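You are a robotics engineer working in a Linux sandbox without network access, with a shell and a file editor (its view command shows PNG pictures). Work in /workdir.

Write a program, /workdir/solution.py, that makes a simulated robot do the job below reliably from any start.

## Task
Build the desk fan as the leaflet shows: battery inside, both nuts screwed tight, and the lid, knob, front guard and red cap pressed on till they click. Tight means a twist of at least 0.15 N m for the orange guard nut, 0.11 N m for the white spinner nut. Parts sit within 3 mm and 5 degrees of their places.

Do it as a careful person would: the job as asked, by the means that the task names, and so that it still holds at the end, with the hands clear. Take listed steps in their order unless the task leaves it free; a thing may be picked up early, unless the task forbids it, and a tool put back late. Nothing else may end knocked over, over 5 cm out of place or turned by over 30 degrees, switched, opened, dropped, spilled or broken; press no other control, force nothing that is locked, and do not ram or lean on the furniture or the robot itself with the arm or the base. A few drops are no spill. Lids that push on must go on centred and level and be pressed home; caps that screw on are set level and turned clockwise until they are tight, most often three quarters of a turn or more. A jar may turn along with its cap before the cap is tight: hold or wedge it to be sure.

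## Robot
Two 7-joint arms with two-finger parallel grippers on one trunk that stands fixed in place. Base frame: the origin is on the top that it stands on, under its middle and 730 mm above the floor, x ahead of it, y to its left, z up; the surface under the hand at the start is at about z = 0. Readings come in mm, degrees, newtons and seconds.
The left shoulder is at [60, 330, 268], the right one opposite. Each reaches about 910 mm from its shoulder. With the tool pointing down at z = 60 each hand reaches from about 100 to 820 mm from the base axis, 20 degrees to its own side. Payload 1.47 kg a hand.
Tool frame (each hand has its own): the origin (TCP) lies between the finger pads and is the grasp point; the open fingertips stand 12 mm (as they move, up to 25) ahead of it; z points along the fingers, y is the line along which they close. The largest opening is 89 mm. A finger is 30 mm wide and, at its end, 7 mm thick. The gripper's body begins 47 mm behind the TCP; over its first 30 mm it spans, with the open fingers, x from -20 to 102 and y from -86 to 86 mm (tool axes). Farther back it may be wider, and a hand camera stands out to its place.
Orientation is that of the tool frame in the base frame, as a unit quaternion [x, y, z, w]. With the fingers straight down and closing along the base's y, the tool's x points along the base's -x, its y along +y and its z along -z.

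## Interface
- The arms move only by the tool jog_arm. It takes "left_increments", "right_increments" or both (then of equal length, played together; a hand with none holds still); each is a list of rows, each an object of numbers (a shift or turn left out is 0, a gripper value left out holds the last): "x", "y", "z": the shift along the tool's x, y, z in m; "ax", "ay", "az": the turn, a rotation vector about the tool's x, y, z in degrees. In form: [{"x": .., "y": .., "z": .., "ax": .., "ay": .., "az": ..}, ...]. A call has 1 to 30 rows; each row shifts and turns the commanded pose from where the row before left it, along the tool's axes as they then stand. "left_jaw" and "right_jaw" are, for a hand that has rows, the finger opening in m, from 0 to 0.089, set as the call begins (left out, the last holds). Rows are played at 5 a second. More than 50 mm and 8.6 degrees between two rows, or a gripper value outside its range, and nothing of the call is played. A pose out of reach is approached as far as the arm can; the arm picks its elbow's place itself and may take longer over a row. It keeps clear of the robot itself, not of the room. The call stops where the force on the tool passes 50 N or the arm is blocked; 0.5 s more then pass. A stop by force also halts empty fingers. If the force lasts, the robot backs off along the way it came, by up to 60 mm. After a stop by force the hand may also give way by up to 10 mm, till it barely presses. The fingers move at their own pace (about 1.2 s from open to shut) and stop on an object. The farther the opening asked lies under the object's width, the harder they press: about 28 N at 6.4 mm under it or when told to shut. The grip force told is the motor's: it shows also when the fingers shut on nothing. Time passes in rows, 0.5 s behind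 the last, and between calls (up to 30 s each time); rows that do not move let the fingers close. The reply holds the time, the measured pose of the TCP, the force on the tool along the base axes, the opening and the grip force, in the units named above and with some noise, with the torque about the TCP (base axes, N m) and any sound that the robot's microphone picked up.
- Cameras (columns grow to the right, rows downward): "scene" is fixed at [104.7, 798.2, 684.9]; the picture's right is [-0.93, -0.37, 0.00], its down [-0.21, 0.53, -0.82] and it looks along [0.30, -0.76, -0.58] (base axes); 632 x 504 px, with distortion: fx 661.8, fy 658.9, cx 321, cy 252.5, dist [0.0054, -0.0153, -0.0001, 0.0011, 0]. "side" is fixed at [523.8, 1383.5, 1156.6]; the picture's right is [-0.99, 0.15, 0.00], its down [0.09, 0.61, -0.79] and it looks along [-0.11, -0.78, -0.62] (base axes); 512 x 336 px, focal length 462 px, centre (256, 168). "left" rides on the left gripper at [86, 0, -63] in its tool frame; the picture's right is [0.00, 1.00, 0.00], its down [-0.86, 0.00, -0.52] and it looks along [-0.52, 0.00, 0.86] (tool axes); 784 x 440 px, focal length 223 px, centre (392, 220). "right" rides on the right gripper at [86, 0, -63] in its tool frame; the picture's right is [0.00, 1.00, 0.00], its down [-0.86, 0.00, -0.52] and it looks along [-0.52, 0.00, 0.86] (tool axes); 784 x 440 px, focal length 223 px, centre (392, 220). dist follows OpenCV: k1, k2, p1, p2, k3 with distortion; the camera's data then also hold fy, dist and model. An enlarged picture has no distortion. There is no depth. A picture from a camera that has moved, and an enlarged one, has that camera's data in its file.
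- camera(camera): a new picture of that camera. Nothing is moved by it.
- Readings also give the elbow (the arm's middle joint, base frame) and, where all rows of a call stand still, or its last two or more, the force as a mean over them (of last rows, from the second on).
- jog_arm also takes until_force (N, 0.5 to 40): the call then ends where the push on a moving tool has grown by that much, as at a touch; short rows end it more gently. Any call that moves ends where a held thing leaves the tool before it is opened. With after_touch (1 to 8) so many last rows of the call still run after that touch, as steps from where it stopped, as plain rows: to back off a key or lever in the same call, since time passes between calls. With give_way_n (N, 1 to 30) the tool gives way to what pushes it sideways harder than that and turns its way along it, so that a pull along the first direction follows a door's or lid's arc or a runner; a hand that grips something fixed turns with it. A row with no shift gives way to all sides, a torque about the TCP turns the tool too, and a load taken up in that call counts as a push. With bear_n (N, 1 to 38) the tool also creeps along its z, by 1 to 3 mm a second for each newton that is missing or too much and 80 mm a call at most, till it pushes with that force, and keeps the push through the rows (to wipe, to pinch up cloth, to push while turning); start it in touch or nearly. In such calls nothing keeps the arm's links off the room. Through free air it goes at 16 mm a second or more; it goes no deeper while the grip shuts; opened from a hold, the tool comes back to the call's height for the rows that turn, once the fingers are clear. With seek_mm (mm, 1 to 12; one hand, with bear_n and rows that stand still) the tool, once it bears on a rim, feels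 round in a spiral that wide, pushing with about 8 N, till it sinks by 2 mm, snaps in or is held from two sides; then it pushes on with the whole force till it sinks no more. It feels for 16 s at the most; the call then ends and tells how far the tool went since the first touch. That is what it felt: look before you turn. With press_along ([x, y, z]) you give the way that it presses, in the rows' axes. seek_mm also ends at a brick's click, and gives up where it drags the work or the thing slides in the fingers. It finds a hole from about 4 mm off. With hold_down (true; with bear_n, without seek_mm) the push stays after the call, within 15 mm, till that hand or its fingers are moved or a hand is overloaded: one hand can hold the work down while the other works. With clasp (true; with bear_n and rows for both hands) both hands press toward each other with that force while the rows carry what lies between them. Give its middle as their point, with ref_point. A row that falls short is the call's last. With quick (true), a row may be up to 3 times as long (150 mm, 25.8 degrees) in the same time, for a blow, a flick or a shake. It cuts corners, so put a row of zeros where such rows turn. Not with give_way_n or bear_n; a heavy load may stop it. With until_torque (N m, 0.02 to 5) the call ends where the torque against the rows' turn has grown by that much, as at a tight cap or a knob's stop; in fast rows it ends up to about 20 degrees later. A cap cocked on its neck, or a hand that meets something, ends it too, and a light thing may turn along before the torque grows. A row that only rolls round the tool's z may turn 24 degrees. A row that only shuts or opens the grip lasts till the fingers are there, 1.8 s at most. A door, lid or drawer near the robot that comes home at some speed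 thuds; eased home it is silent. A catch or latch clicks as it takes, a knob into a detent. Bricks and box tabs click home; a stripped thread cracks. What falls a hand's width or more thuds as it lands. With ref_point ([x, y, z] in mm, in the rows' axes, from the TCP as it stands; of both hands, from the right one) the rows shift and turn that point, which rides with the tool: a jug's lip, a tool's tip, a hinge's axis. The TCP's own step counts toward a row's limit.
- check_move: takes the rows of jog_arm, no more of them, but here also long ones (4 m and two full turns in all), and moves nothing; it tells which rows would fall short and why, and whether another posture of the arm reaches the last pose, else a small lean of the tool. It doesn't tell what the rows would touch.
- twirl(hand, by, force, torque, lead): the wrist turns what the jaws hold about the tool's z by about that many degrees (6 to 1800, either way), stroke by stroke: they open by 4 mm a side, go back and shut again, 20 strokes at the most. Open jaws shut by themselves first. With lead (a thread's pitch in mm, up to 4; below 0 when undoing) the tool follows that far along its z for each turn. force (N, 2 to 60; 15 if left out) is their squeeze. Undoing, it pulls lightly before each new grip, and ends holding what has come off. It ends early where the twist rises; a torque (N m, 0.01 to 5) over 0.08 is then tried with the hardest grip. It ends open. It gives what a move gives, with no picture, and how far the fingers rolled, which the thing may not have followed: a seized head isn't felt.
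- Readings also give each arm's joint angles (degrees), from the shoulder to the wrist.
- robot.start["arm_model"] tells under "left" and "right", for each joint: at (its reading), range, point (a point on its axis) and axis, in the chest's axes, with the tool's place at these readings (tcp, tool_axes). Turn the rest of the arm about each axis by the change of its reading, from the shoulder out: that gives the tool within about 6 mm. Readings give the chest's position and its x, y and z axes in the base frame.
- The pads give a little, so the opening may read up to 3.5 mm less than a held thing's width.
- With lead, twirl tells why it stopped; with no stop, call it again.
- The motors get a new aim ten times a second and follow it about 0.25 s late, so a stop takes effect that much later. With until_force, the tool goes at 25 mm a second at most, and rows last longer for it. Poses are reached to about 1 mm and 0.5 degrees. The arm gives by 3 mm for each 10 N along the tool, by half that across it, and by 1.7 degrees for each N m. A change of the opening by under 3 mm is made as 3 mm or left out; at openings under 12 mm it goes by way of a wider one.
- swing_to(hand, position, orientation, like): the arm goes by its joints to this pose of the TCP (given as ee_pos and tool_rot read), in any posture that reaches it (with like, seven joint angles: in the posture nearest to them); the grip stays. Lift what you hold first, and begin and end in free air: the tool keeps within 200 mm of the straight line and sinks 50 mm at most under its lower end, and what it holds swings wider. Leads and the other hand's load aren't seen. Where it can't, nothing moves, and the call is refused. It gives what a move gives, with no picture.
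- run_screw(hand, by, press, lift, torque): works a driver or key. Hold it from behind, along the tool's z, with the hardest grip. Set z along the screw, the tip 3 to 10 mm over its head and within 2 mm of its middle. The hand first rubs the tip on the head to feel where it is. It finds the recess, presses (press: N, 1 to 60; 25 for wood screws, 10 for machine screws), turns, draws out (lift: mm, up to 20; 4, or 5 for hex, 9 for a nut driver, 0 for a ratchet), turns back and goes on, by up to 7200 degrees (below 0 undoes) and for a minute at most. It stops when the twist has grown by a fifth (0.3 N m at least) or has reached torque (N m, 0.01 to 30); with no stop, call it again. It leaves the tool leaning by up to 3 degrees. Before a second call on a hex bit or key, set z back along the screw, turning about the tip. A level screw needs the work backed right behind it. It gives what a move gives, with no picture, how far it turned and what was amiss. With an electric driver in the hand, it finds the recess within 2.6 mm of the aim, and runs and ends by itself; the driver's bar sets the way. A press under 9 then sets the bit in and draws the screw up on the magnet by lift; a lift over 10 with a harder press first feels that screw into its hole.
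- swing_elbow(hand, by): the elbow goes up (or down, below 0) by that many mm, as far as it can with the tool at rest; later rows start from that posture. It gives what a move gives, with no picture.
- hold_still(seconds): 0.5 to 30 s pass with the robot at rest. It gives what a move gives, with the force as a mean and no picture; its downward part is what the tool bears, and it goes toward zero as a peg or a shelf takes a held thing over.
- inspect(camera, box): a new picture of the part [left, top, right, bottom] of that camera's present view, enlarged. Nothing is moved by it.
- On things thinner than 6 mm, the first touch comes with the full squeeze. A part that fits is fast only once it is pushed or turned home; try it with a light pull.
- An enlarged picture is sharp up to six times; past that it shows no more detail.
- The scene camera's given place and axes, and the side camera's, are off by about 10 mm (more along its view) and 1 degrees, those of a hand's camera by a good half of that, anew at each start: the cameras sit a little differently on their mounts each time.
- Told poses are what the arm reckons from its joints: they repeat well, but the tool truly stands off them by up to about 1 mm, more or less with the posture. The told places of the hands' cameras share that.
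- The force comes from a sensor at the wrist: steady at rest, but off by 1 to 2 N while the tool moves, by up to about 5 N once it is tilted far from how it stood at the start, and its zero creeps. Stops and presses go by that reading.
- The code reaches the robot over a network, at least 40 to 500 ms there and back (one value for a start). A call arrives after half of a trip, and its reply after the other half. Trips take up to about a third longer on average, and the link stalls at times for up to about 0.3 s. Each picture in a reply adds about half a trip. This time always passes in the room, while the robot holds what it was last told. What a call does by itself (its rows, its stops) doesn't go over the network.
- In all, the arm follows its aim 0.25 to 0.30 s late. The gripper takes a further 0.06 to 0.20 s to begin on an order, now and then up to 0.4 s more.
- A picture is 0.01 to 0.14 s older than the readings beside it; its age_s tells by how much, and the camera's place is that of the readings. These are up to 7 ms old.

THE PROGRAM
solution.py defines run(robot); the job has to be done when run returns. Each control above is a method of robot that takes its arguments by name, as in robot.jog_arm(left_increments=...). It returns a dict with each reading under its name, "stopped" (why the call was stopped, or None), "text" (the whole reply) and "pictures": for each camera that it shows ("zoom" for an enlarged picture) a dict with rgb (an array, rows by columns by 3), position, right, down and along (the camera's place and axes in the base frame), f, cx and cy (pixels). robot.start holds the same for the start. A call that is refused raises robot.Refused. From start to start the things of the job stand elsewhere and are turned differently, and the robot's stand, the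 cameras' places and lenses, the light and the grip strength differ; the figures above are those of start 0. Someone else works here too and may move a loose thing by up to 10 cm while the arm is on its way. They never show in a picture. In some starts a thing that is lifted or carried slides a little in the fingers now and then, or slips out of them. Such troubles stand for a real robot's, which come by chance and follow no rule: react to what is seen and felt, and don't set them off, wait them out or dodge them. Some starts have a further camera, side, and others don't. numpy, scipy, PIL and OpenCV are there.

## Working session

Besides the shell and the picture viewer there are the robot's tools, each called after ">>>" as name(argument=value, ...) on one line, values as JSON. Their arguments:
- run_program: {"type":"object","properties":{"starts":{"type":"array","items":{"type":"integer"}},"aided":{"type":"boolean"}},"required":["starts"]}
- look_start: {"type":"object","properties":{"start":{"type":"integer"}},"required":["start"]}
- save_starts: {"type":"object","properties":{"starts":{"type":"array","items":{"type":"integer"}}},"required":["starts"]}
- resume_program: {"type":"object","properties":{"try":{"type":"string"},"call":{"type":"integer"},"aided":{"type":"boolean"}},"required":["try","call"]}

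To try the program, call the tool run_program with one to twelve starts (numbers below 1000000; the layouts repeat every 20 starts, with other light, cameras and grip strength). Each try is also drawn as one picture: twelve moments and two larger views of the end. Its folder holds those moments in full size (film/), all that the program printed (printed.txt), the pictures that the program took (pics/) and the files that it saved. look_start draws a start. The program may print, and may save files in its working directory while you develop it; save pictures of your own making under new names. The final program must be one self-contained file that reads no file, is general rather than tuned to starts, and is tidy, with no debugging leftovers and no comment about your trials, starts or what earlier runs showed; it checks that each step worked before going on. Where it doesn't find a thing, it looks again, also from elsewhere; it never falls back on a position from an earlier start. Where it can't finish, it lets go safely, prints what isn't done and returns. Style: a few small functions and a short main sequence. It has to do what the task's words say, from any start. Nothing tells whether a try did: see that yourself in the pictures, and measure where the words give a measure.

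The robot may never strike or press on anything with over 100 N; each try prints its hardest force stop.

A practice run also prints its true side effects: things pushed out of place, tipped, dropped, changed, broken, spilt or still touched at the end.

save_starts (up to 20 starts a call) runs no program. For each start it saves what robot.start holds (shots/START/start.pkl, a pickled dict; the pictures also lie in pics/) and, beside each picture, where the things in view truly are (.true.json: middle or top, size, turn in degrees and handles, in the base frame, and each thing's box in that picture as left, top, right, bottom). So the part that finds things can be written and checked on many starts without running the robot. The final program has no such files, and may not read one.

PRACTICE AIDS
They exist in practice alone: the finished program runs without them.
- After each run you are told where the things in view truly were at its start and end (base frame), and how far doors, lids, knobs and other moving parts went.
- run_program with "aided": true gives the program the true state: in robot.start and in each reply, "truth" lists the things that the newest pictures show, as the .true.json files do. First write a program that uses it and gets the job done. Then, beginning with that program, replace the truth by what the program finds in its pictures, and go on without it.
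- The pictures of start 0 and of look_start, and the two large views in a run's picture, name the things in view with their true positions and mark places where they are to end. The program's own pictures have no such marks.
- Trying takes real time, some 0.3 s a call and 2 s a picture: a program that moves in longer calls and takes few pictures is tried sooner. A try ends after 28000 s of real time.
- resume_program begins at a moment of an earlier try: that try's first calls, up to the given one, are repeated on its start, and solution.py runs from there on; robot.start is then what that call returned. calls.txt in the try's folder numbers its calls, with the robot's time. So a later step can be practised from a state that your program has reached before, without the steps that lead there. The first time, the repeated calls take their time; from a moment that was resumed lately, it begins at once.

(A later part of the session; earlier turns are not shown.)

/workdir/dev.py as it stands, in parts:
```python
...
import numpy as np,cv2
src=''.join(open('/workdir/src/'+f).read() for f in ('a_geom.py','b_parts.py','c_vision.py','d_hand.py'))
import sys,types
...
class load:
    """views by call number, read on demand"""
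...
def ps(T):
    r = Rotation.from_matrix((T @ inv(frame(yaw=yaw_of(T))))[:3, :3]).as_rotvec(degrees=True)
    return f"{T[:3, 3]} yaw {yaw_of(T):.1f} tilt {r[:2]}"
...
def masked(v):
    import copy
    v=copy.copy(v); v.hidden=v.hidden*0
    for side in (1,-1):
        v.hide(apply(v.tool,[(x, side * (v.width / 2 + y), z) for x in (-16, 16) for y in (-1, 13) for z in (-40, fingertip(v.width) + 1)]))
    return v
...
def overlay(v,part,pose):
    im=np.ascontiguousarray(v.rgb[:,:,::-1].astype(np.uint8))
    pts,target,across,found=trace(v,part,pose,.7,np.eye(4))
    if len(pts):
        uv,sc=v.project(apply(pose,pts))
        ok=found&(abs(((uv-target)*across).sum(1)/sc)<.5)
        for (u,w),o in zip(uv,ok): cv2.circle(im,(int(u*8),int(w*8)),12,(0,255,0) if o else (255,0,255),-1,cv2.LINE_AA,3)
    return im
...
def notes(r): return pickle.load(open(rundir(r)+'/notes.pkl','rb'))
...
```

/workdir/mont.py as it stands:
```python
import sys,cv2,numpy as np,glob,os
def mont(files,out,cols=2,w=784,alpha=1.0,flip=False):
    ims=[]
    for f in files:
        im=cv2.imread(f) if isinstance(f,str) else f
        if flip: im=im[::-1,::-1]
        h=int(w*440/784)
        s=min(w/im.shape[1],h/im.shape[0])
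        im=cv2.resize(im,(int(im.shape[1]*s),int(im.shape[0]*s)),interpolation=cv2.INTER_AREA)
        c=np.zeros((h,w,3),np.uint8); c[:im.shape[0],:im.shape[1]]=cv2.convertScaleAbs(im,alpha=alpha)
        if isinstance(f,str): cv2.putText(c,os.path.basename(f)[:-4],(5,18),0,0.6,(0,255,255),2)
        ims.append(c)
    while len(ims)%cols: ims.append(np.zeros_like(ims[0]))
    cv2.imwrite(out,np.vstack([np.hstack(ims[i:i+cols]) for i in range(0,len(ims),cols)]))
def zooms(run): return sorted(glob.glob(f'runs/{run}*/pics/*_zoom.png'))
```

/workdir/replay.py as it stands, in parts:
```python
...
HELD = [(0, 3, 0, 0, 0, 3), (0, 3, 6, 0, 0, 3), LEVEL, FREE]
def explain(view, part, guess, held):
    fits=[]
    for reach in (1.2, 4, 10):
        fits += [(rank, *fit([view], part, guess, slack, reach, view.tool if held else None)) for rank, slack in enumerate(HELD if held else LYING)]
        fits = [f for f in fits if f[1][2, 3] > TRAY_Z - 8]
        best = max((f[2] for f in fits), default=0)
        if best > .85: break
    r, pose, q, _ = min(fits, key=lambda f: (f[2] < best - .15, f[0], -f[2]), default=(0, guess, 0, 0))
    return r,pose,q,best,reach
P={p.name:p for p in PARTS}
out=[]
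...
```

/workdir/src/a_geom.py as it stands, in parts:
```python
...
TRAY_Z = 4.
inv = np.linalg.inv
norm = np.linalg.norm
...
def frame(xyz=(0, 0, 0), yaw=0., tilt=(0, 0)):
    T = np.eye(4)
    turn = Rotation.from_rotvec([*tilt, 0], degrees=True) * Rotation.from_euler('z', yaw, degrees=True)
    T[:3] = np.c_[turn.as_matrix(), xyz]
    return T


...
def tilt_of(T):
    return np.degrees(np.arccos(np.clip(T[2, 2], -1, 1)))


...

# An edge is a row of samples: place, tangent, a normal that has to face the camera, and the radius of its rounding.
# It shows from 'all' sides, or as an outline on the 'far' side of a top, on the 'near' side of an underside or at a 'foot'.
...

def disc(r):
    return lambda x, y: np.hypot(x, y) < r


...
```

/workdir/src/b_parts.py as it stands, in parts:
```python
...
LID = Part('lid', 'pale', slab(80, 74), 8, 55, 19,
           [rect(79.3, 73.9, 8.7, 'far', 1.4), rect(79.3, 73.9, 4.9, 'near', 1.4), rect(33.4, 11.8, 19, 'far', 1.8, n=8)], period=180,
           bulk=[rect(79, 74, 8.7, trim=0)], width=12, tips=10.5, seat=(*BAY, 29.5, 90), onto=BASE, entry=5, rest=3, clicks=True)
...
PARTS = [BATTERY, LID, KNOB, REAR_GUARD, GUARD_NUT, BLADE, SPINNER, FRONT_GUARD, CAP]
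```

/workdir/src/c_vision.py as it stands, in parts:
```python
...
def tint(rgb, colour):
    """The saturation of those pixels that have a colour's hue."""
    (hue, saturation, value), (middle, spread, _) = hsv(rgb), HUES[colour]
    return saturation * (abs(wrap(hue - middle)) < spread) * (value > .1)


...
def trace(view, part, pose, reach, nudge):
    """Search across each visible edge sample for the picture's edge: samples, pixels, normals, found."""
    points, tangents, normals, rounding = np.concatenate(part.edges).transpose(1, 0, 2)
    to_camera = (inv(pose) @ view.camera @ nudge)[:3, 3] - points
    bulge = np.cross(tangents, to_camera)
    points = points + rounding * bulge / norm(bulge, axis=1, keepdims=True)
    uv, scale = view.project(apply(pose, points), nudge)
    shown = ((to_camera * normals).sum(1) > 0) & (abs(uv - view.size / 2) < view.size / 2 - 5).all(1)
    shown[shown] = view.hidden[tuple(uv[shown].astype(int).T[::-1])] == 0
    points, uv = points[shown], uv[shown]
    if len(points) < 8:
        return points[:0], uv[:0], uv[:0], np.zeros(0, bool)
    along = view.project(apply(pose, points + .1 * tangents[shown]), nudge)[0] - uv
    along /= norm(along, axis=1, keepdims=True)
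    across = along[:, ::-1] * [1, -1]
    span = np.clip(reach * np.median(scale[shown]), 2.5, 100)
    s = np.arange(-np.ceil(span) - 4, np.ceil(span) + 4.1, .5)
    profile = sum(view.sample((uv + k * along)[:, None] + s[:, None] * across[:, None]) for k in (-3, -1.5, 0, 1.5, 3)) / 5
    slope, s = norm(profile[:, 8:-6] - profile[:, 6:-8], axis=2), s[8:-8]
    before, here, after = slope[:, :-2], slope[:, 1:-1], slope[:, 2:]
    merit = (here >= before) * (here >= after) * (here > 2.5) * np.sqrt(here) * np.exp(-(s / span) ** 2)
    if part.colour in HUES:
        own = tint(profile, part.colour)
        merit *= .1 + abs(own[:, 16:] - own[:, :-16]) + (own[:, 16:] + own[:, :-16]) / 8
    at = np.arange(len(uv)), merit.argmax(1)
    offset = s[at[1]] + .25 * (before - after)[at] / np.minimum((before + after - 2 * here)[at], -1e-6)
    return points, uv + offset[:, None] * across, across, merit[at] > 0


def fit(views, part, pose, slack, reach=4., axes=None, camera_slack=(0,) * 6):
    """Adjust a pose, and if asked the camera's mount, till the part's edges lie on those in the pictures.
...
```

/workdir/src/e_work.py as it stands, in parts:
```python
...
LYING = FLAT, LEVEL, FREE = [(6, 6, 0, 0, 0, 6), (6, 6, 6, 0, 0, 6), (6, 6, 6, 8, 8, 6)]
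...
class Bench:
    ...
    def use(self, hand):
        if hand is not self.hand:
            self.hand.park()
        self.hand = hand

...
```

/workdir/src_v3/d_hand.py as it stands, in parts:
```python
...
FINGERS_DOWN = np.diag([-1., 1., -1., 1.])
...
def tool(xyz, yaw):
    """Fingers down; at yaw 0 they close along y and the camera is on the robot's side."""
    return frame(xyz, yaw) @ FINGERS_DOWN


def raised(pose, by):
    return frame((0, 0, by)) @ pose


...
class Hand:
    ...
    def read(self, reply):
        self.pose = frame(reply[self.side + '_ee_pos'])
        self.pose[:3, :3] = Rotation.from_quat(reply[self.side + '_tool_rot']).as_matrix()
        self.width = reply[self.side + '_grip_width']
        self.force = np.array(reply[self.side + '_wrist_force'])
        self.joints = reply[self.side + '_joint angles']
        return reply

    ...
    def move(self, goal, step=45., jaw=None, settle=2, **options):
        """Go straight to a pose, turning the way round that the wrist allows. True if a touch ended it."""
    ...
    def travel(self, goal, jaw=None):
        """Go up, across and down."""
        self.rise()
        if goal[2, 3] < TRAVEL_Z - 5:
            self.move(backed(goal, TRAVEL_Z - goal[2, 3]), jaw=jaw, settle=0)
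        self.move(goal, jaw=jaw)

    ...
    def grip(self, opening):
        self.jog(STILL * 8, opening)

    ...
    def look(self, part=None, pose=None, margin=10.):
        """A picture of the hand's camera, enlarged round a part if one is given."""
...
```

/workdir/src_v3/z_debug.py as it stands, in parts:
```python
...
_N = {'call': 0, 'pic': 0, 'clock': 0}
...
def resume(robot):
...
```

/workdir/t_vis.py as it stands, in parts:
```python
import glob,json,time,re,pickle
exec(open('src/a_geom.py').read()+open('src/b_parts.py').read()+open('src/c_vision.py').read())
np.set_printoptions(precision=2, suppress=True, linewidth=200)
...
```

```bash
cd /workdir && cat > rep2.py <<'E'
exec(open('/workdir/dev.py').read())
R=pickle.load(open('/tmp/r1.pkl','rb'))+pickle.load(open('/tmp/r2.pkl','rb'))
print(len(R),'mean t',np.mean([r['t'] for r in R]), 'reach',np.unique([r['reach'] for r in R],return_counts=True))
for r in R:
    d=(r['new']-r['old'])[:3,3]
    if (norm(d)>1.3 and max(r['best'],r['oq'])>=.65) or (r['best']>=.65)!=(r['oq']>=.65):
        print(r['run'],r['call'],r['part'],'H' if r['held'] else 'L','old',(r['old']-r['guess'])[:3,3],f"{r['oq']:.2f}",'new',(r['new']-r['guess'])[:3,3],f"{r['q']:.2f}/{r['best']:.2f} rank {r['rank']} reach {r['reach']}", r['new'][:3,3] if r['truth'] else '', r['truth'] or '')
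E
python3 rep2.py
```

```text
1264 mean t 0.1067236890143986 reach (array([ 1.2,  4. , 10. ]), array([1118,   47,   99]))
023_start20 106 battery L old [ 0.64 -2.67 -2.32] 1.00 new [ 0.66 -0.59  0.  ] 0.93/1.00 rank 0 reach 1.2 [272.28 -28.07  15.95] ([272.0, -29.0, 23.0], -90.0, 0)
023_start22 98 battery L old [ 0.78 -0.31 -2.96] 1.00 new [ 0.76  2.44 -2.99] 1.00/1.00 rank 1 reach 1.2 [270.46 -27.09  13.54] ([270.0, -30.0, 23.0], -90.0, 0)
023_start24 44 battery L old [ 3.23 -0.01  0.  ] 1.00 new [ 0.92  1.1  -1.65] 0.94/0.94 rank 2 reach 1.2 [435.33  95.18   2.35] ([438.0, 94.0, 14.0], 84.0, 0)
023_start24 94 battery L old [ -2.67 -13.49 -31.85] 1.00 new [ 4.11 13.63 -0.03] 0.63/0.76 rank 0 reach 10 [401.8  137.11  20.5 ] ([398.0, 123.0, 14.0], 84.0, 0)
023_start24 98 battery L old [ 0.13  1.88 -2.33] 1.00 new [0. 0. 0.] 0.00/0.00 rank 0 reach 10 [395.03 109.99 -11.32] ([398.0, 123.0, 14.0], 84.0, 0)
023_start24 103 battery L old [1.88 1.06 6.56] 0.94 new [ 3.49 10.62 17.56] 1.00/1.00 rank 1 reach 10 [398.64 122.49   3.91] ([398.0, 123.0, 14.0], 84.0, 0)
023_start24 106 battery L old [-2.1  -2.76  2.21] 0.94 new [ 0.48  0.79 11.7 ] 0.88/0.90 rank 1 reach 10 [397.51 113.72   4.61] ([398.0, 123.0, 14.0], 84.0, 0)
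023_start24 110 battery L old [ 1.2   5.63 -0.11] 0.96 new [ 2.73 13.51  9.5 ] 0.92/1.00 rank 1 reach 10 [397.67 123.68   4.62] ([398.0, 123.0, 14.0], 84.0, 0)
023_start24 114 battery L old [-0.46 -1.2  -1.44] 0.97 new [1.53 8.02 9.54] 0.88/0.88 rank 1 reach 10 [397.67 123.82   4.55] ([398.0, 123.0, 14.0], 84.0, 0)
023_start24 149 battery L old [ 0.01  0.12 -2.79] 1.00 new [ 0.02  3.5  -2.79] 1.00/1.00 rank 1 reach 1.2 [221.2   22.47  13.44] ([221.0, 19.0, 23.0], -90.0, 0)
023_start27 44 battery L old [2.07 1.09 0.  ] 1.00 new [-0.18 -0.55  3.11] 0.89/0.89 rank 2 reach 1.2 [387.37 133.64   7.11] ([389.0, 135.0, 14.0], 0.0, 0)
023_start27 104 battery L old [-0.43 -0.44 -2.28] 1.00 new [-0.42  2.99 -2.27] 0.98/0.98 rank 1 reach 1.2 [221.87  24.72  13.78] ([222.0, 21.0, 23.0], -90.0, 0)
023_start31 95 battery L old [ 0.22 -0.57 -2.76] 1.00 new [ 0.22  1.63 -2.75] 1.00/1.00 rank 1 reach 1.2 [271.87 -75.88  13.66] ([272.0, -78.0, 23.0], -90.0, 0)
025_start32 86 battery H old [ 0.66 -0.26 -1.84] 1.00 new [-0.53 -0.89 -1.28] 0.88/1.00 rank 2 reach 1.2  
025_start32 96 battery L old [-0.25 -0.94 -3.97] 1.00 new [-0.25  2.64 -3.97] 0.97/0.97 rank 1 reach 1.2  
025_start34 97 battery H old [ 0.3   2.25 -2.01] 1.00 new [ 0.16 -0.    0.  ] 0.94/1.00 rank 0 reach 1.2  
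025_start34 159 battery L old [ 0.  -2.4  0. ] 1.00 new [-0.05 -0.    0.  ] 0.98/1.00 rank 0 reach 1.2  
025_start34 181 lid H old [-1.17  1.36  2.22] 1.00 new [-0.19 -0.   -0.  ] 0.99/1.00 rank 0 reach 1.2  
025_start34 192 lid L old [-0.24 -1.4   0.  ] 0.99 new [-0.25  0.14  0.  ] 0.83/0.96 rank 0 reach 1.2  
025_start35 97 battery L old [ 0.37 -0.74 -2.68] 1.00 new [ 0.38  2.64 -2.66] 1.00/1.00 rank 1 reach 1.2  
025_start35 192 lid H old [-0.17 -0.01 -3.21] 0.99 new [ 0.09 -1.6  -4.2 ] 1.00/1.00 rank 2 reach 1.2  
025_start35 487 red cap L old [-0.38  1.54  0.  ] 0.75 new [-46.15  -0.79 -42.54] 0.98/0.98 rank 1 reach 10  
025_start35 502 red cap L old [-0.86  0.64  0.  ] 0.67 new [-46.09  -1.07 -42.17] 0.98/1.00 rank 1 reach 10  
025_start35 517 red cap L old [-1.01  1.13  0.  ] 0.77 new [-46.76  -1.27 -42.79] 0.98/0.98 rank 1 reach 10  
025_start37 105 battery L old [ 0.53 -1.97  0.  ] 1.00 new [0.67 0.68 0.  ] 1.00/1.00 rank 0 reach 1.2  
025_start43 137 lid L old [-0.49 10.47 -3.66] 0.70 new [-0.99 -0.14 -0.02] 0.56/0.70 rank 0 reach 10  
025_start43 204 lid L old [ 0.16 -0.9  -0.77] 0.98 new [0.08 0.18 0.  ] 0.89/0.98 rank 0 reach 1.2  
025_start46 114 battery L old [ 0.8  -1.97  0.  ] 1.00 new [0.7  0.62 0.  ] 1.00/1.00 rank 0 reach 1.2  
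025_start48 97 battery L old [ 0.36 -0.48 -2.94] 1.00 new [ 0.39  2.69 -2.95] 1.00/1.00 rank 1 reach 1.2  
025_start48 115 lid H old [ 0.12  1.15 -0.6 ] 1.00 new [ 0.34  0.   -0.  ] 0.82/0.94 rank 0 reach 1.2  
```

```bash
cd /workdir && cat > /tmp/d.py <<'E'
exec(open('/workdir/dev.py').read())
FLAT, LEVEL, FREE = LYING = [(6, 6, 0, 0, 0, 6), (6, 6, 6, 0, 0, 6), (6, 6, 6, 8, 8, 6)]
HELD = [(0, 3, 0, 0, 0, 3), (0, 3, 6, 0, 0, 3), LEVEL, FREE]
r='025_start35'; V=load(r); N={n['call']:n for n in notes(r)}
ims=[]
for c in (108,111,114,121):
    v=masked(V[c]); g=N[c]['guess']
    print(c,'in hand',ps(inv(v.tool)@g@FINGERS_DOWN))
    ims.append(overlay(v,LID,g))
    for reach in (1.2,4):
        for s in HELD:
            p,q,_=fit([v],LID,g,s,reach,v.tool); print('  ',reach,(inv(v.tool)@p)[:3,3]-(inv(v.tool)@g)[:3,3],round(q,2), round(tilt_of(p),1))
mont(ims,'/tmp/m.png',cols=2,w=784,alpha=1.2)
E
python3 /tmp/d.py
```

```text
108 in hand [ 0.48 -0.34 36.01] yaw 179.7 tilt [-0.49  0.04]
   1.2 [ 0.    0.24 -0.  ] 1.0 0.0
   1.2 [ 0.    0.24 -0.17] 1.0 0.0
   1.2 [-0.26  0.24 -0.06] 1.0 0.0
   1.2 [ 0.43  0.49 -0.27] 1.0 2.6
   4 [0.   0.24 0.  ] 1.0 0.0
   4 [ 0.    0.24 -0.16] 1.0 0.0
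   4 [ 0.77  0.24 -0.29] 1.0 0.0
   4 [ 0.64  0.26 -0.23] 1.0 0.3
111 in hand [ 0.52 -0.06 36.01] yaw -179.9 tilt [-0.54  0.09]
   1.2 [-0.    0.18  0.  ] 0.89 0.0
   1.2 [0.   0.23 0.63] 0.89 0.0
   1.2 [0.32 0.23 0.51] 0.86 0.0
   1.2 [0.   0.24 0.44] 1.0 0.4
   4 [-0.    0.11  0.  ] 0.78 0.0
   4 [0.   0.23 0.63] 0.9 0.0
   4 [0.31 0.23 0.53] 0.88 0.0
   4 [0.   0.25 0.45] 1.0 0.4
114 in hand [ 0.49  0.17 36.63] yaw -179.9 tilt [-0.55  0.04]
   1.2 [0.01 0.46 0.  ] 0.4 0.0
   1.2 [0.   0.65 1.74] 0.54 0.0
   1.2 [-0.39  0.41  2.47] 0.54 0.0
   1.2 [ 0.15 -0.07  0.27] 0.56 4.8
   4 [ 0.   -1.93  0.  ] 0.65 0.0
   4 [ 0.   -1.94  0.4 ] 0.67 0.0
   4 [ 3.25 -1.94  0.31] 0.88 0.0
   4 [ 3.87 -1.99  0.74] 0.85 1.8
121 in hand [ 3.76 -1.76 36.94] yaw 179.9 tilt [-0.57  0.08]
   1.2 [-0.    0.13  0.  ] 0.64 0.0
   1.2 [-0.01  0.12 -0.03] 0.63 0.0
   1.2 [ 0.01  0.11 -0.06] 0.63 0.0
   1.2 [-0.39  0.   -0.55] 0.63 1.5
   4 [-0.    0.13 -0.  ] 0.64 0.0
   4 [-0.07  1.53  1.84] 0.66 0.0
   4 [ 2.22 -1.45 -4.63] 0.86 0.0
   4 [ 4.62 -0.94 -4.96] 0.77 5.9
```

View /tmp/m.png

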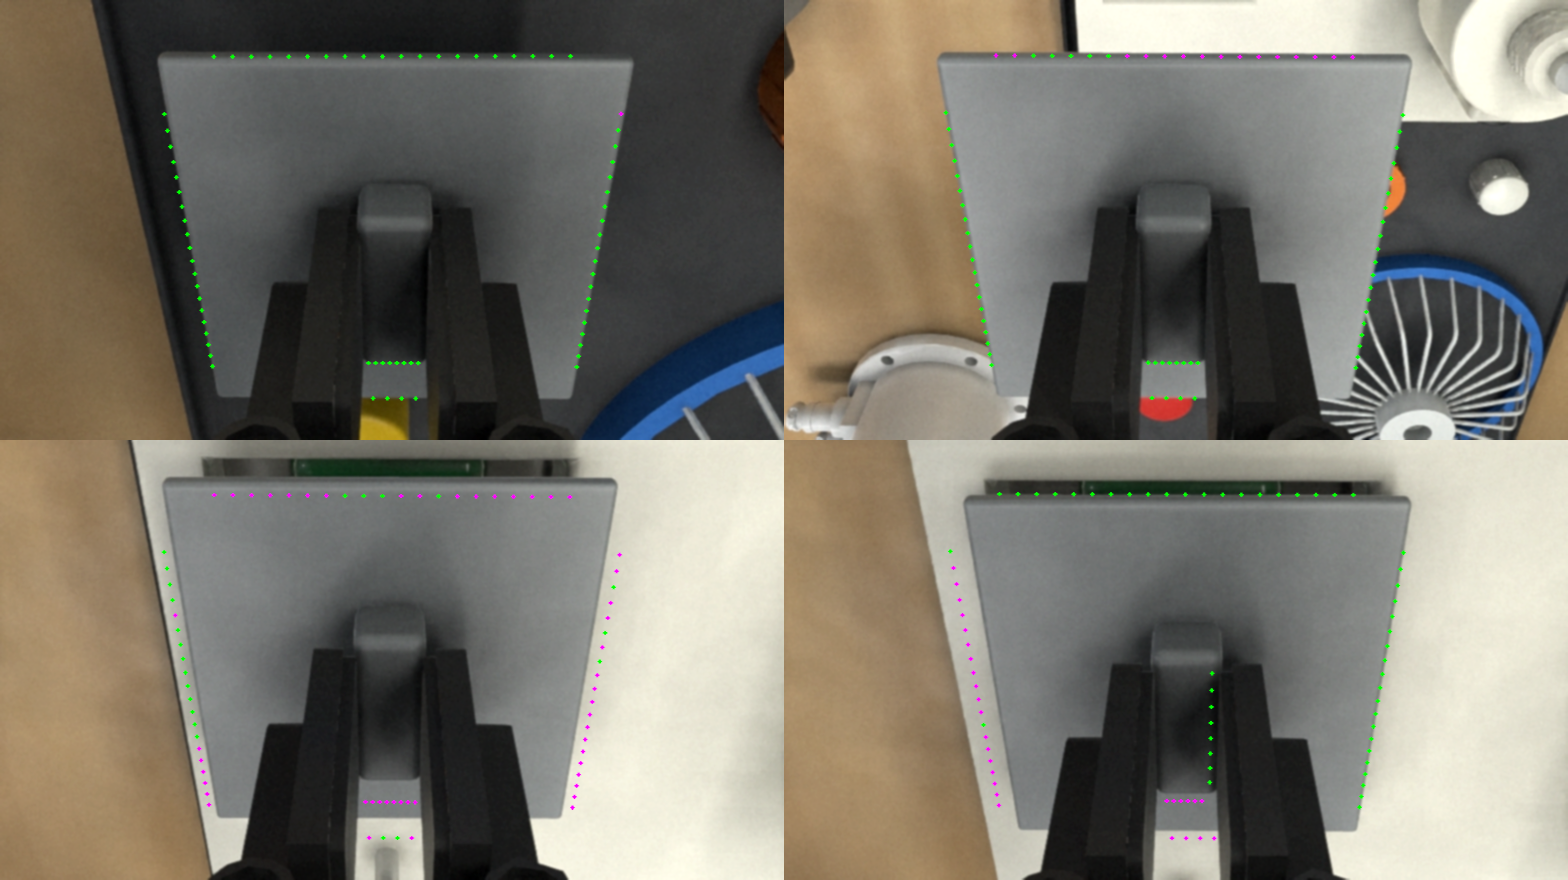

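```bash
cd /workdir && python3 - <<'E'
def sub(f,a,b):
    s=open('src/'+f).read(); assert s.count(a)==1,(f,a,s.count(a)); open('src/'+f,'w').write(s.replace(a,b))
sub('c_vision.py',"""        own = tint(profile, part.colour)
        merit *= .1 + abs(own[:, 16:] - own[:, :-16]) + (own[:, 16:] + own[:, :-16]) / 8
""","""        own = tint(profile, part.colour)
        fading, outline = own[:, 16:] - own[:, :-16], normals[shown, 2:] < 1
        merit *= np.where(outline, np.maximum(fading + .02, 0), .25 + abs(fading))
""")
s=open('replay.py').read()
a=s.index('def explain'); b=s.index('P={p.name')
s=s[:a]+'''def explain(view, part, guess, held):
    fits=[]
    for reach in (4, 10):
        fits += [(rank, *fit([view], part, raised(guess,-sunk), slack, reach, view.tool if held else None)) for rank, slack in enumerate(HELD if held else LYING) for sunk in ((0,4,8) if rank==1 else (0,))]
        fits = [f for f in fits if f[1][2, 3] > TRAY_Z - 8]
        best = max((f[2] for f in fits), default=0)
        if best > .85: break
    r, pose, q, _ = min(fits, key=lambda f: (f[2] < best - .15, f[0], -f[2]), default=(0, guess, 0, 0))
    return r,pose,q,best,reach
'''+s[b:]
open('replay.py','w').write(s)
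E
cat > /tmp/d.py <<'E'
exec(open('/workdir/dev.py').read())
r='025_start35'; V=load(r)
for n in notes(r)[:12]:
    P={p.name:p for p in PARTS}
    if n['part'] in P:
        print(n['part'],max(f[1] for f in n['fits']), fit([masked(V[n['call']])],P[n['part']],n['pose'],(6,6,0,0,0,6))[1])
E
python3 /tmp/d.py
```

```text
battery 1.0 1.0
lid 0.9583333333333334 0.9583333333333334
knob 1.0 1.0
rear guard 0.9972222222222222 0.9194444444444444
guard nut 1.0 1.0
blade 0.9557522123893806 0.9646017699115044
spinner nut 1.0 1.0
front guard 0.9242424242424242 0.9212121212121213
red cap 1.0 1.0
battery 1.0 1.0
battery 1.0 0.9625
battery 1.0 1.0
```

```bash
cd /workdir && export OMP_NUM_THREADS=1 OPENBLAS_NUM_THREADS=1; (python3 replay.py /tmp/r1.pkl 023_start20 023_start22 023_start24 023_start25 023_start27 023_start31 025_start32 025_start33 025_start36 &  python3 replay.py /tmp/r2.pkl 025_start34 025_start35 025_start37 025_start38 025_start43 025_start46 025_start48 025_start39 025_start41; wait) 2>&1 | tail; cat >> rep2.py <<'E'
for p in PARTS:
    for h in (0,1):
        S=[r for r in R if r['part']==p.name and r['held']==h and r['oq']>=.65]
        print(p.name,'LH'[h],len(S),'old',np.percentile([r['oq'] for r in S],[0,2,10,50]),'new',np.percentile([r['best'] for r in S],[0,2,10,50]))
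E
python3 rep2.py
```

```text
1609 mean t 0.19323712139117785 reach (array([ 4, 10]), array([1487,  122]))
023_start20 89 battery H old [-0.44  2.05 -1.55] 1.00 new [-0.14  0.52 -0.2 ] 0.98/1.00 rank 1 reach 4 [271.94 -27.76  26.  ] ([271.0, -28.0, 35.0], -90.0, 0)
023_start24 94 battery L old [ -2.67 -13.49 -31.85] 1.00 new [  0.61   0.01 -16.35] 1.00/1.00 rank 1 reach 4 [398.3  123.5    4.18] ([398.0, 123.0, 14.0], 84.0, 0)
023_start24 98 battery L old [ 0.13  1.88 -2.33] 1.00 new [ 3.16 13.13 15.47] 1.00/1.00 rank 1 reach 4 [398.18 123.13   4.15] ([398.0, 123.0, 14.0], 84.0, 0)
023_start24 103 battery L old [1.88 1.06 6.56] 0.94 new [ 3.49 10.62 17.56] 1.00/1.00 rank 1 reach 10 [398.64 122.49   3.91] ([398.0, 123.0, 14.0], 84.0, 0)
023_start24 106 battery L old [-2.1  -2.76  2.21] 0.94 new [ 0.48  0.79 11.71] 0.88/0.92 rank 1 reach 10 [397.51 113.72   4.62] ([398.0, 123.0, 14.0], 84.0, 0)
023_start24 110 battery L old [ 1.2   5.63 -0.11] 0.96 new [ 3.56 12.85  8.86] 1.00/1.00 rank 2 reach 4 [398.5  123.03   3.98] ([398.0, 123.0, 14.0], 84.0, 0)
023_start24 114 battery L old [-0.46 -1.2  -1.44] 0.97 new [1.53 8.02 9.54] 0.88/0.88 rank 1 reach 4 [397.67 123.83   4.55] ([398.0, 123.0, 14.0], 84.0, 0)
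025_start34 97 battery H old [ 0.3   2.25 -2.01] 1.00 new [ 0.16 -0.    0.  ] 0.94/1.00 rank 0 reach 4  
025_start34 144 battery L old [-0.19  3.86 -4.29] 0.98 new [-0.12 -3.32 -4.18] 1.00/1.00 rank 1 reach 4  
025_start34 153 battery L old [ 0.32 -2.83  0.  ] 0.97 new [ 3.76 -3.65  3.9 ] 1.00/1.00 rank 1 reach 4  
025_start34 181 lid H old [-1.17  1.36  2.22] 1.00 new [-0.19 -0.   -0.11] 0.99/1.00 rank 1 reach 4  
025_start35 114 lid H old [-1.95  3.24 -0.3 ] 0.88 new [-0.38 -0.   -4.94] 1.00/1.00 rank 1 reach 4  
025_start35 121 lid H old [-1.4   2.23  4.63] 0.86 new [ 1.66 -0.   -4.88] 0.89/0.89 rank 1 reach 4  
025_start35 472 red cap L old [29.18 27.08 26.58] 0.73 new [ 1.33 10.11 -8.78] 0.61/0.73 rank 1 reach 10  
025_start35 487 red cap L old [-0.38  1.54  0.  ] 0.75 new [-46.15  -0.79 -42.54] 0.98/0.98 rank 1 reach 10  
025_start35 502 red cap L old [-0.86  0.64  0.  ] 0.67 new [-46.09  -1.07 -42.17] 0.98/1.00 rank 1 reach 10  
025_start35 517 red cap L old [-1.01  1.13  0.  ] 0.77 new [-46.76  -1.27 -42.79] 0.98/0.98 rank 1 reach 10  
025_start43 132 lid L old [-7.25  5.38 -4.3 ] 0.74 new [-7.49  6.56 -7.82] 0.73/0.74 rank 1 reach 10  
025_start43 137 lid L old [-0.49 10.47 -3.66] 0.70 new [-0.1  7.  -7.3] 0.73/0.73 rank 1 reach 10  
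025_start43 167 lid L old [5.28 6.32 0.  ] 0.30 new [ 0.05  3.4  -2.07] 0.67/0.67 rank 1 reach 10  
025_start48 102 lid L old [ 0.06 -0.48  0.  ] 0.92 new [ 0.06  0.81 -0.25] 0.93/0.93 rank 1 reach 4  
025_start39 151 knob H old [0.97 1.66 0.65] 1.00 new [ 0.06  0.65 -0.27] 1.00/1.00 rank 1 reach 4  
battery L 86 old [0.94 0.95 1.   1.  ] new [0.88 0.96 1.   1.  ]
battery H 91 old [0.97 1.   1.   1.  ] new [0.97 1.   1.   1.  ]
lid L 85 old [0.66 0.71 0.95 0.99] new [0.66 0.72 0.95 0.99]
lid H 90 old [0.81 0.85 0.87 1.  ] new [0.83 0.86 0.87 1.  ]
knob L 74 old [1. 1. 1. 1.] new [1. 1. 1. 1.]
knob H 75 old [1. 1. 1. 1.] new [0.98 0.98 1.   1.  ]
rear guard L 78 old [0.88 0.89 0.92 0.98] new [0.89 0.9  0.92 0.98]
rear guard H 90 old [0.68 0.8  0.86 0.94] new [0.68 0.8  0.86 0.94]
guard nut L 127 old [0.92 0.93 0.94 0.97] new [0.92 0.93 0.94 0.97]
guard nut H 95 old [0.92 0.94 0.94 0.98] new [0.92 0.94 0.94 0.98]
blade L 72 old [0.73 0.75 0.81 0.91] new [0.72 0.76 0.8  0.91]
blade H 81 old [0.68 0.71 0.78 0.86] new [0.68 0.71 0.78 0.86]
spinner nut L 127 old [0.92 0.96 0.98 1.  ] new [0.92 0.96 0.98 1.  ]
spinner nut H 81 old [0.95 0.95 0.98 1.  ] new [0.95 0.95 0.98 1.  ]
front guard L 96 old [0.81 0.86 0.9  0.93] new [0.82 0.86 0.9  0.93]
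front guard H 83 old [0.79 0.8  0.82 0.89] new [0.79 0.8  0.82 0.89]
red cap L 77 old [0.67 0.72 1.   1.  ] new [0.71 0.74 1.   1.  ]
red cap H 73 old [1. 1. 1. 1.] new [0.98 0.99 1.   1.  ]
```

```bash
cd /workdir && sed -i 's/np.maximum(fading + .02, 0)/np.maximum(fading - .05, 0)/' src/c_vision.py && export OMP_NUM_THREADS=1 OPENBLAS_NUM_THREADS=1; (python3 replay.py /tmp/r1.pkl 023_start20 023_start22 023_start24 023_start25 023_start27 023_start31 025_start32 025_start33 025_start36 &  python3 replay.py /tmp/r2.pkl 025_start34 025_start35 025_start37 025_start38 025_start43 025_start46 025_start48 025_start39 025_start41; wait) 2>&1 | tail; python3 rep2.py | tail -32 | cut -c1-170; cat > /tmp/d.py <<'E'
exec(open('/workdir/dev.py').read())
R=pickle.load(open('/tmp/r1.pkl','rb'))+pickle.load(open('/tmp/r2.pkl','rb'))
P={p.name:p for p in PARTS}; ims=[]
for r in sorted([r for r in R if r['oq']>=.65 and r['part'] in('blade','rear guard')],key=lambda r:r['best'])[:6]:
    print(r['run'],r['call'],r['part'],r['q'],r['best'],r['rank'])
    ims.append(overlay(masked(load(r['run'])[r['call']]),P[r['part']],r['new']))
mont(ims,'/tmp/m.png',cols=2,w=700,alpha=1.2)
E
python3 /tmp/d.py
```

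```text
025_start35 121 lid H old [-1.4   2.23  4.63] 0.86 new [ 1.66 -0.   -4.88] 0.89/0.89 rank 1 reach 4  
025_start35 472 red cap L old [29.18 27.08 26.58] 0.73 new [-12.45  -6.95   0.01] 0.06/0.12 rank 0 reach 10  
025_start35 474 red cap L old [-4.37 -4.22 -7.63] 0.71 new [0. 0. 0.] 0.00/0.00 rank 0 reach 10  
025_start35 476 red cap L old [ 0.16 -0.07  0.11] 0.73 new [-0. -0.  0.] 0.00/0.00 rank 0 reach 10  
025_start35 487 red cap L old [-0.38  1.54  0.  ] 0.75 new [-46.23  -0.79 -42.62] 0.98/0.98 rank 1 reach 4  
025_start35 502 red cap L old [-0.86  0.64  0.  ] 0.67 new [-46.06  -1.07 -42.14] 0.98/0.98 rank 1 reach 4  
025_start35 517 red cap L old [-1.01  1.13  0.  ] 0.77 new [-46.75  -1.27 -42.78] 0.98/0.98 rank 1 reach 4  
025_start43 96 battery H old [-0.02 -0.    0.  ] 1.00 new [-0.08  1.08 -0.99] 0.92/1.00 rank 1 reach 4  
025_start43 132 lid L old [-7.25  5.38 -4.3 ] 0.74 new [-7.49  6.56 -7.82] 0.73/0.74 rank 1 reach 10  
025_start43 137 lid L old [-0.49 10.47 -3.66] 0.70 new [-0.1  7.  -7.3] 0.73/0.73 rank 1 reach 10  
025_start43 167 lid L old [5.28 6.32 0.  ] 0.30 new [ 0.05  3.4  -2.07] 0.67/0.67 rank 1 reach 10  
025_start48 102 lid L old [ 0.06 -0.48  0.  ] 0.92 new [ 0.06  0.81 -0.25] 0.93/0.93 rank 1 reach 4  
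025_start48 273 blade H old [-0.04 -0.08 -0.  ] 0.68 new [-0.02 -0.05 -0.  ] 0.63/0.64 rank 0 reach 10  
025_start39 151 knob H old [0.97 1.66 0.65] 1.00 new [ 0.06  0.65 -0.27] 1.00/1.00 rank 1 reach 4  
battery L 86 old [0.94 0.95 1.   1.  ] new [0.88 0.92 0.97 1.  ]
battery H 91 old [0.97 1.   1.   1.  ] new [0.97 1.   1.   1.  ]
lid L 85 old [0.66 0.71 0.95 0.99] new [0.66 0.72 0.95 0.99]
lid H 90 old [0.81 0.85 0.87 1.  ] new [0.83 0.86 0.87 1.  ]
knob L 74 old [1. 1. 1. 1.] new [1. 1. 1. 1.]
knob H 75 old [1. 1. 1. 1.] new [0.88 0.95 0.98 1.  ]
rear guard L 78 old [0.88 0.89 0.92 0.98] new [0.89 0.9  0.92 0.98]
rear guard H 90 old [0.68 0.8  0.86 0.94] new [0.68 0.8  0.86 0.94]
guard nut L 127 old [0.92 0.93 0.94 0.97] new [0.92 0.93 0.94 0.97]
guard nut H 95 old [0.92 0.94 0.94 0.98] new [0.92 0.93 0.94 0.98]
blade L 72 old [0.73 0.75 0.81 0.91] new [0.66 0.67 0.68 0.88]
blade H 81 old [0.68 0.71 0.78 0.86] new [0.64 0.65 0.71 0.85]
spinner nut L 127 old [0.92 0.96 0.98 1.  ] new [0.92 0.96 0.98 1.  ]
spinner nut H 81 old [0.95 0.95 0.98 1.  ] new [0.95 0.95 0.98 1.  ]
front guard L 96 old [0.81 0.86 0.9  0.93] new [0.82 0.86 0.9  0.93]
front guard H 83 old [0.79 0.8  0.82 0.89] new [0.79 0.8  0.82 0.89]
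red cap L 77 old [0.67 0.72 1.   1.  ] new [0.   0.06 0.98 1.  ]
red cap H 73 old [1. 1. 1. 1.] new [0.82 0.86 0.91 0.98]
025_start48 273 blade 0.632183908045977 0.6363636363636364 0
023_start27 305 blade 0.6404494382022472 0.651685393258427 0
025_start32 283 blade 0.6333333333333333 0.651685393258427 0
025_start34 361 blade 0.6545454545454545 0.6576576576576577 0
025_start33 291 blade 0.6486486486486487 0.6666666666666666 0
023_start24 352 blade 0.5765765765765766 0.6727272727272727 0
```

View /tmp/m.png

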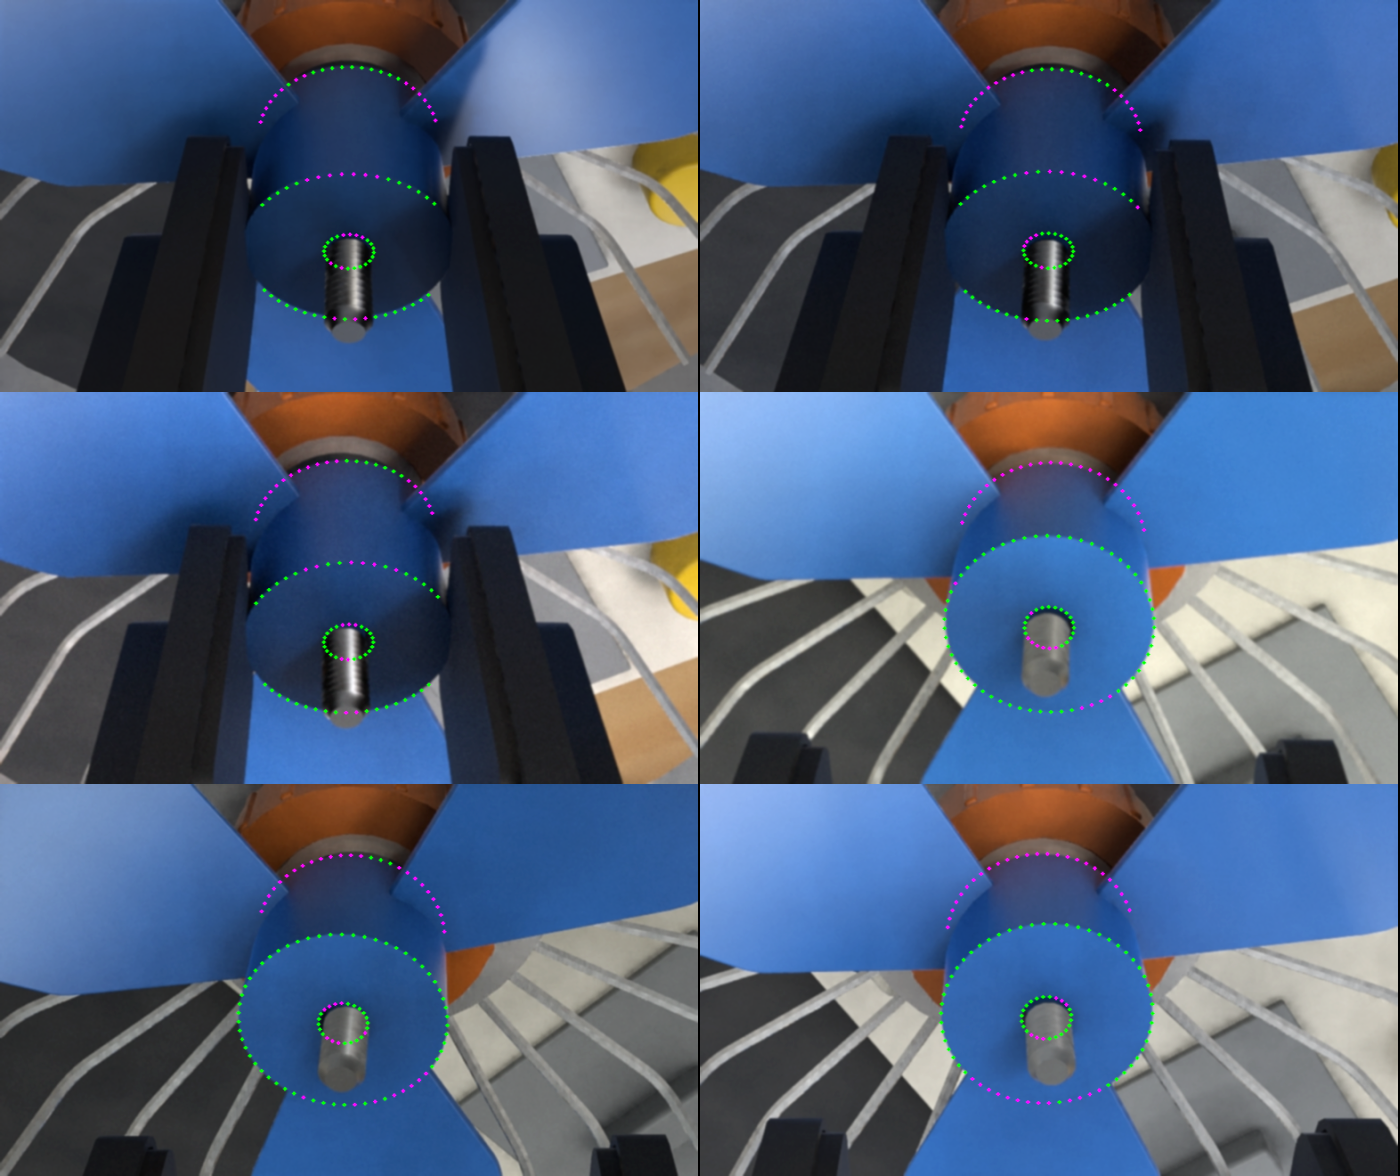

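```bash
cd /workdir && python3 - <<'E'
def sub(f,a,b):
    s=open('src/'+f).read(); assert s.count(a)==1,(f,a,s.count(a)); open('src/'+f,'w').write(s.replace(a,b))
s=open('src/a_geom.py').read()
a=s.index('# An edge is a row'); b=s.index('def disc(r)')
s=s[:a]+'''# An edge is a row of samples: place, tangent, the normals of the two faces that meet there, and the radius of its rounding.
# It shows where just one of them faces the camera: as the outline of a 'top' or an 'underside', as a mark seen from 'above'
# or 'below', or as the 'foot' of a wall.

def edge(xy, along, z, kind, rounding):
    along, up = np.c_[along, np.zeros(len(xy))], np.tile([0., 0., 1.], (len(xy), 1))
    out = np.cross(along, up)
    face, side = {'top': (up, out), 'underside': (-up, out), 'above': (up, 0), 'below': (-up, 0), 'foot': (out - .15 * up, 0)}[kind]
    place = np.c_[xy, z * up[:, 2]] - rounding * (out + face)
    return np.stack(np.broadcast_arrays(place, along, face, side, rounding), 1)


def ring(r, z, kind='above', rounding=0., at=(0, 0), n=60):
    a = np.arange(n) * 2 * np.pi / n
    return edge(at + r * np.c_[np.cos(a), np.sin(a)], np.c_[-np.sin(a), np.cos(a)], z, kind, rounding)


def rect(x, y, z, kind='above', rounding=0., at=(0, 0), n=20, trim=.12):
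    corners = np.array([[-x, -y], [x, -y], [x, y], [-x, y]]) / 2 + at
    runs = np.roll(corners, -1, 0) - corners
    xy = (corners[:, None] + np.linspace(trim, 1 - trim, n)[:, None] * runs[:, None]).reshape(-1, 2)
    return edge(xy, np.repeat(runs / norm(runs, axis=1, keepdims=True), n, 0), z, kind, rounding)


def flanks(r, low, high):
    """The two straight outlines of a cylinder: its axis, rounded by its radius."""
    return np.array([[(0, 0, z), (0, 0, way), (0, 0, 0), (0, 0, 0), (r, r, r)] for z in np.arange(low, high, 1.5) for way in (1, -1)])


'''+s[b:]
open('src/a_geom.py','w').write(s)
s=open('src/b_parts.py').read().replace("'far'","'top'").replace("'near'","'underside'")
open('src/b_parts.py','w').write(s)
sub('b_parts.py',"ring(14, 0, 'underside')]","ring(14, 0, 'underside', n=24)]")
sub('c_vision.py',"""    points, tangents, normals, rounding = np.concatenate(part.edges).transpose(1, 0, 2)
    to_camera = (inv(pose) @ view.camera @ nudge)[:3, 3] - points
    bulge = np.cross(tangents, to_camera)
""","""    points, tangents, faces, sides, rounding = np.concatenate(part.edges).transpose(1, 0, 2)
    to_camera = (inv(pose) @ view.camera @ nudge)[:3, 3] - points
    tangents = np.where((np.cross(tangents, to_camera) * sides).sum(1, keepdims=True) < 0, -tangents, tangents)
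    bulge = np.cross(tangents, to_camera)
""")
sub('c_vision.py',"""    shown = ((to_camera * normals).sum(1) > 0) & (abs(uv - view.size / 2) < view.size / 2 - 5).all(1)
""","""    shown = ((to_camera * faces).sum(1) >= 0) != ((to_camera * sides).sum(1) > 0)
    shown &= (abs(uv - view.size / 2) < view.size / 2 - 5).all(1)
""")
sub('c_vision.py',"normals[shown, 2:] < 1","(sides + rounding)[shown].any(1, keepdims=True)")
E
python3 /tmp/d.py | head -3; ls runs/023_start2[02]/state_*; tail -2 runs/024_start20/calls.txt runs/024_start22/calls.txt
cat > src/f_look.py <<'E'

def run(robot):
    bench = resume(robot)
    hand = bench.hands[1]; bench.hand = bench.hands[0]; bench.use(hand)
    hand.grip(60)
    for part, xy in SPOTS:
        for dx, dy, z, yaw in ((0, 0, 85, 180), (0, 0, 85, 90), (0, 0, 85, 270), (20, 60, 280, 180)):
            try:
                hand.travel(tool((xy[0] + dx, xy[1] + dy, z), yaw)) if z > 200 or yaw == 180 else hand.move(tool((xy[0] + dx, xy[1] + dy, z), yaw))
            except Setback as why: print(why)
            hand.look(part, frame((*xy, 4)), 15)
            print(_N['call'], part.name, xy)
E
(cat src/e_work.py src/f_look.py; echo "SPOTS = [(KNOB, (278, -282)), (SPINNER, (334, -153)), (CAP, (192, -474))]") > src/tmp.py
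```

```text
025_start48 273 blade 0.632183908045977 0.6363636363636364 0
023_start27 305 blade 0.6404494382022472 0.651685393258427 0
025_start32 283 blade 0.6333333333333333 0.651685393258427 0
runs/023_start20/state_106.pkl
runs/023_start20/state_143.pkl
runs/023_start20/state_185.pkl
runs/023_start20/state_218.pkl
runs/023_start20/state_259.pkl
runs/023_start20/state_291.pkl
runs/023_start20/state_353.pkl
runs/023_start20/state_372.pkl
runs/023_start20/state_424.pkl
runs/023_start20/state_464.pkl
runs/023_start20/state_68.pkl
runs/023_start22/state_140.pkl
runs/023_start22/state_185.pkl
runs/023_start22/state_214.pkl
runs/023_start22/state_252.pkl
runs/023_start22/state_295.pkl
runs/023_start22/state_338.pkl
runs/023_start22/state_384.pkl
runs/023_start22/state_427.pkl
runs/023_start22/state_67.pkl
runs/023_start22/state_98.pkltail: option used in invalid context -- 2
```

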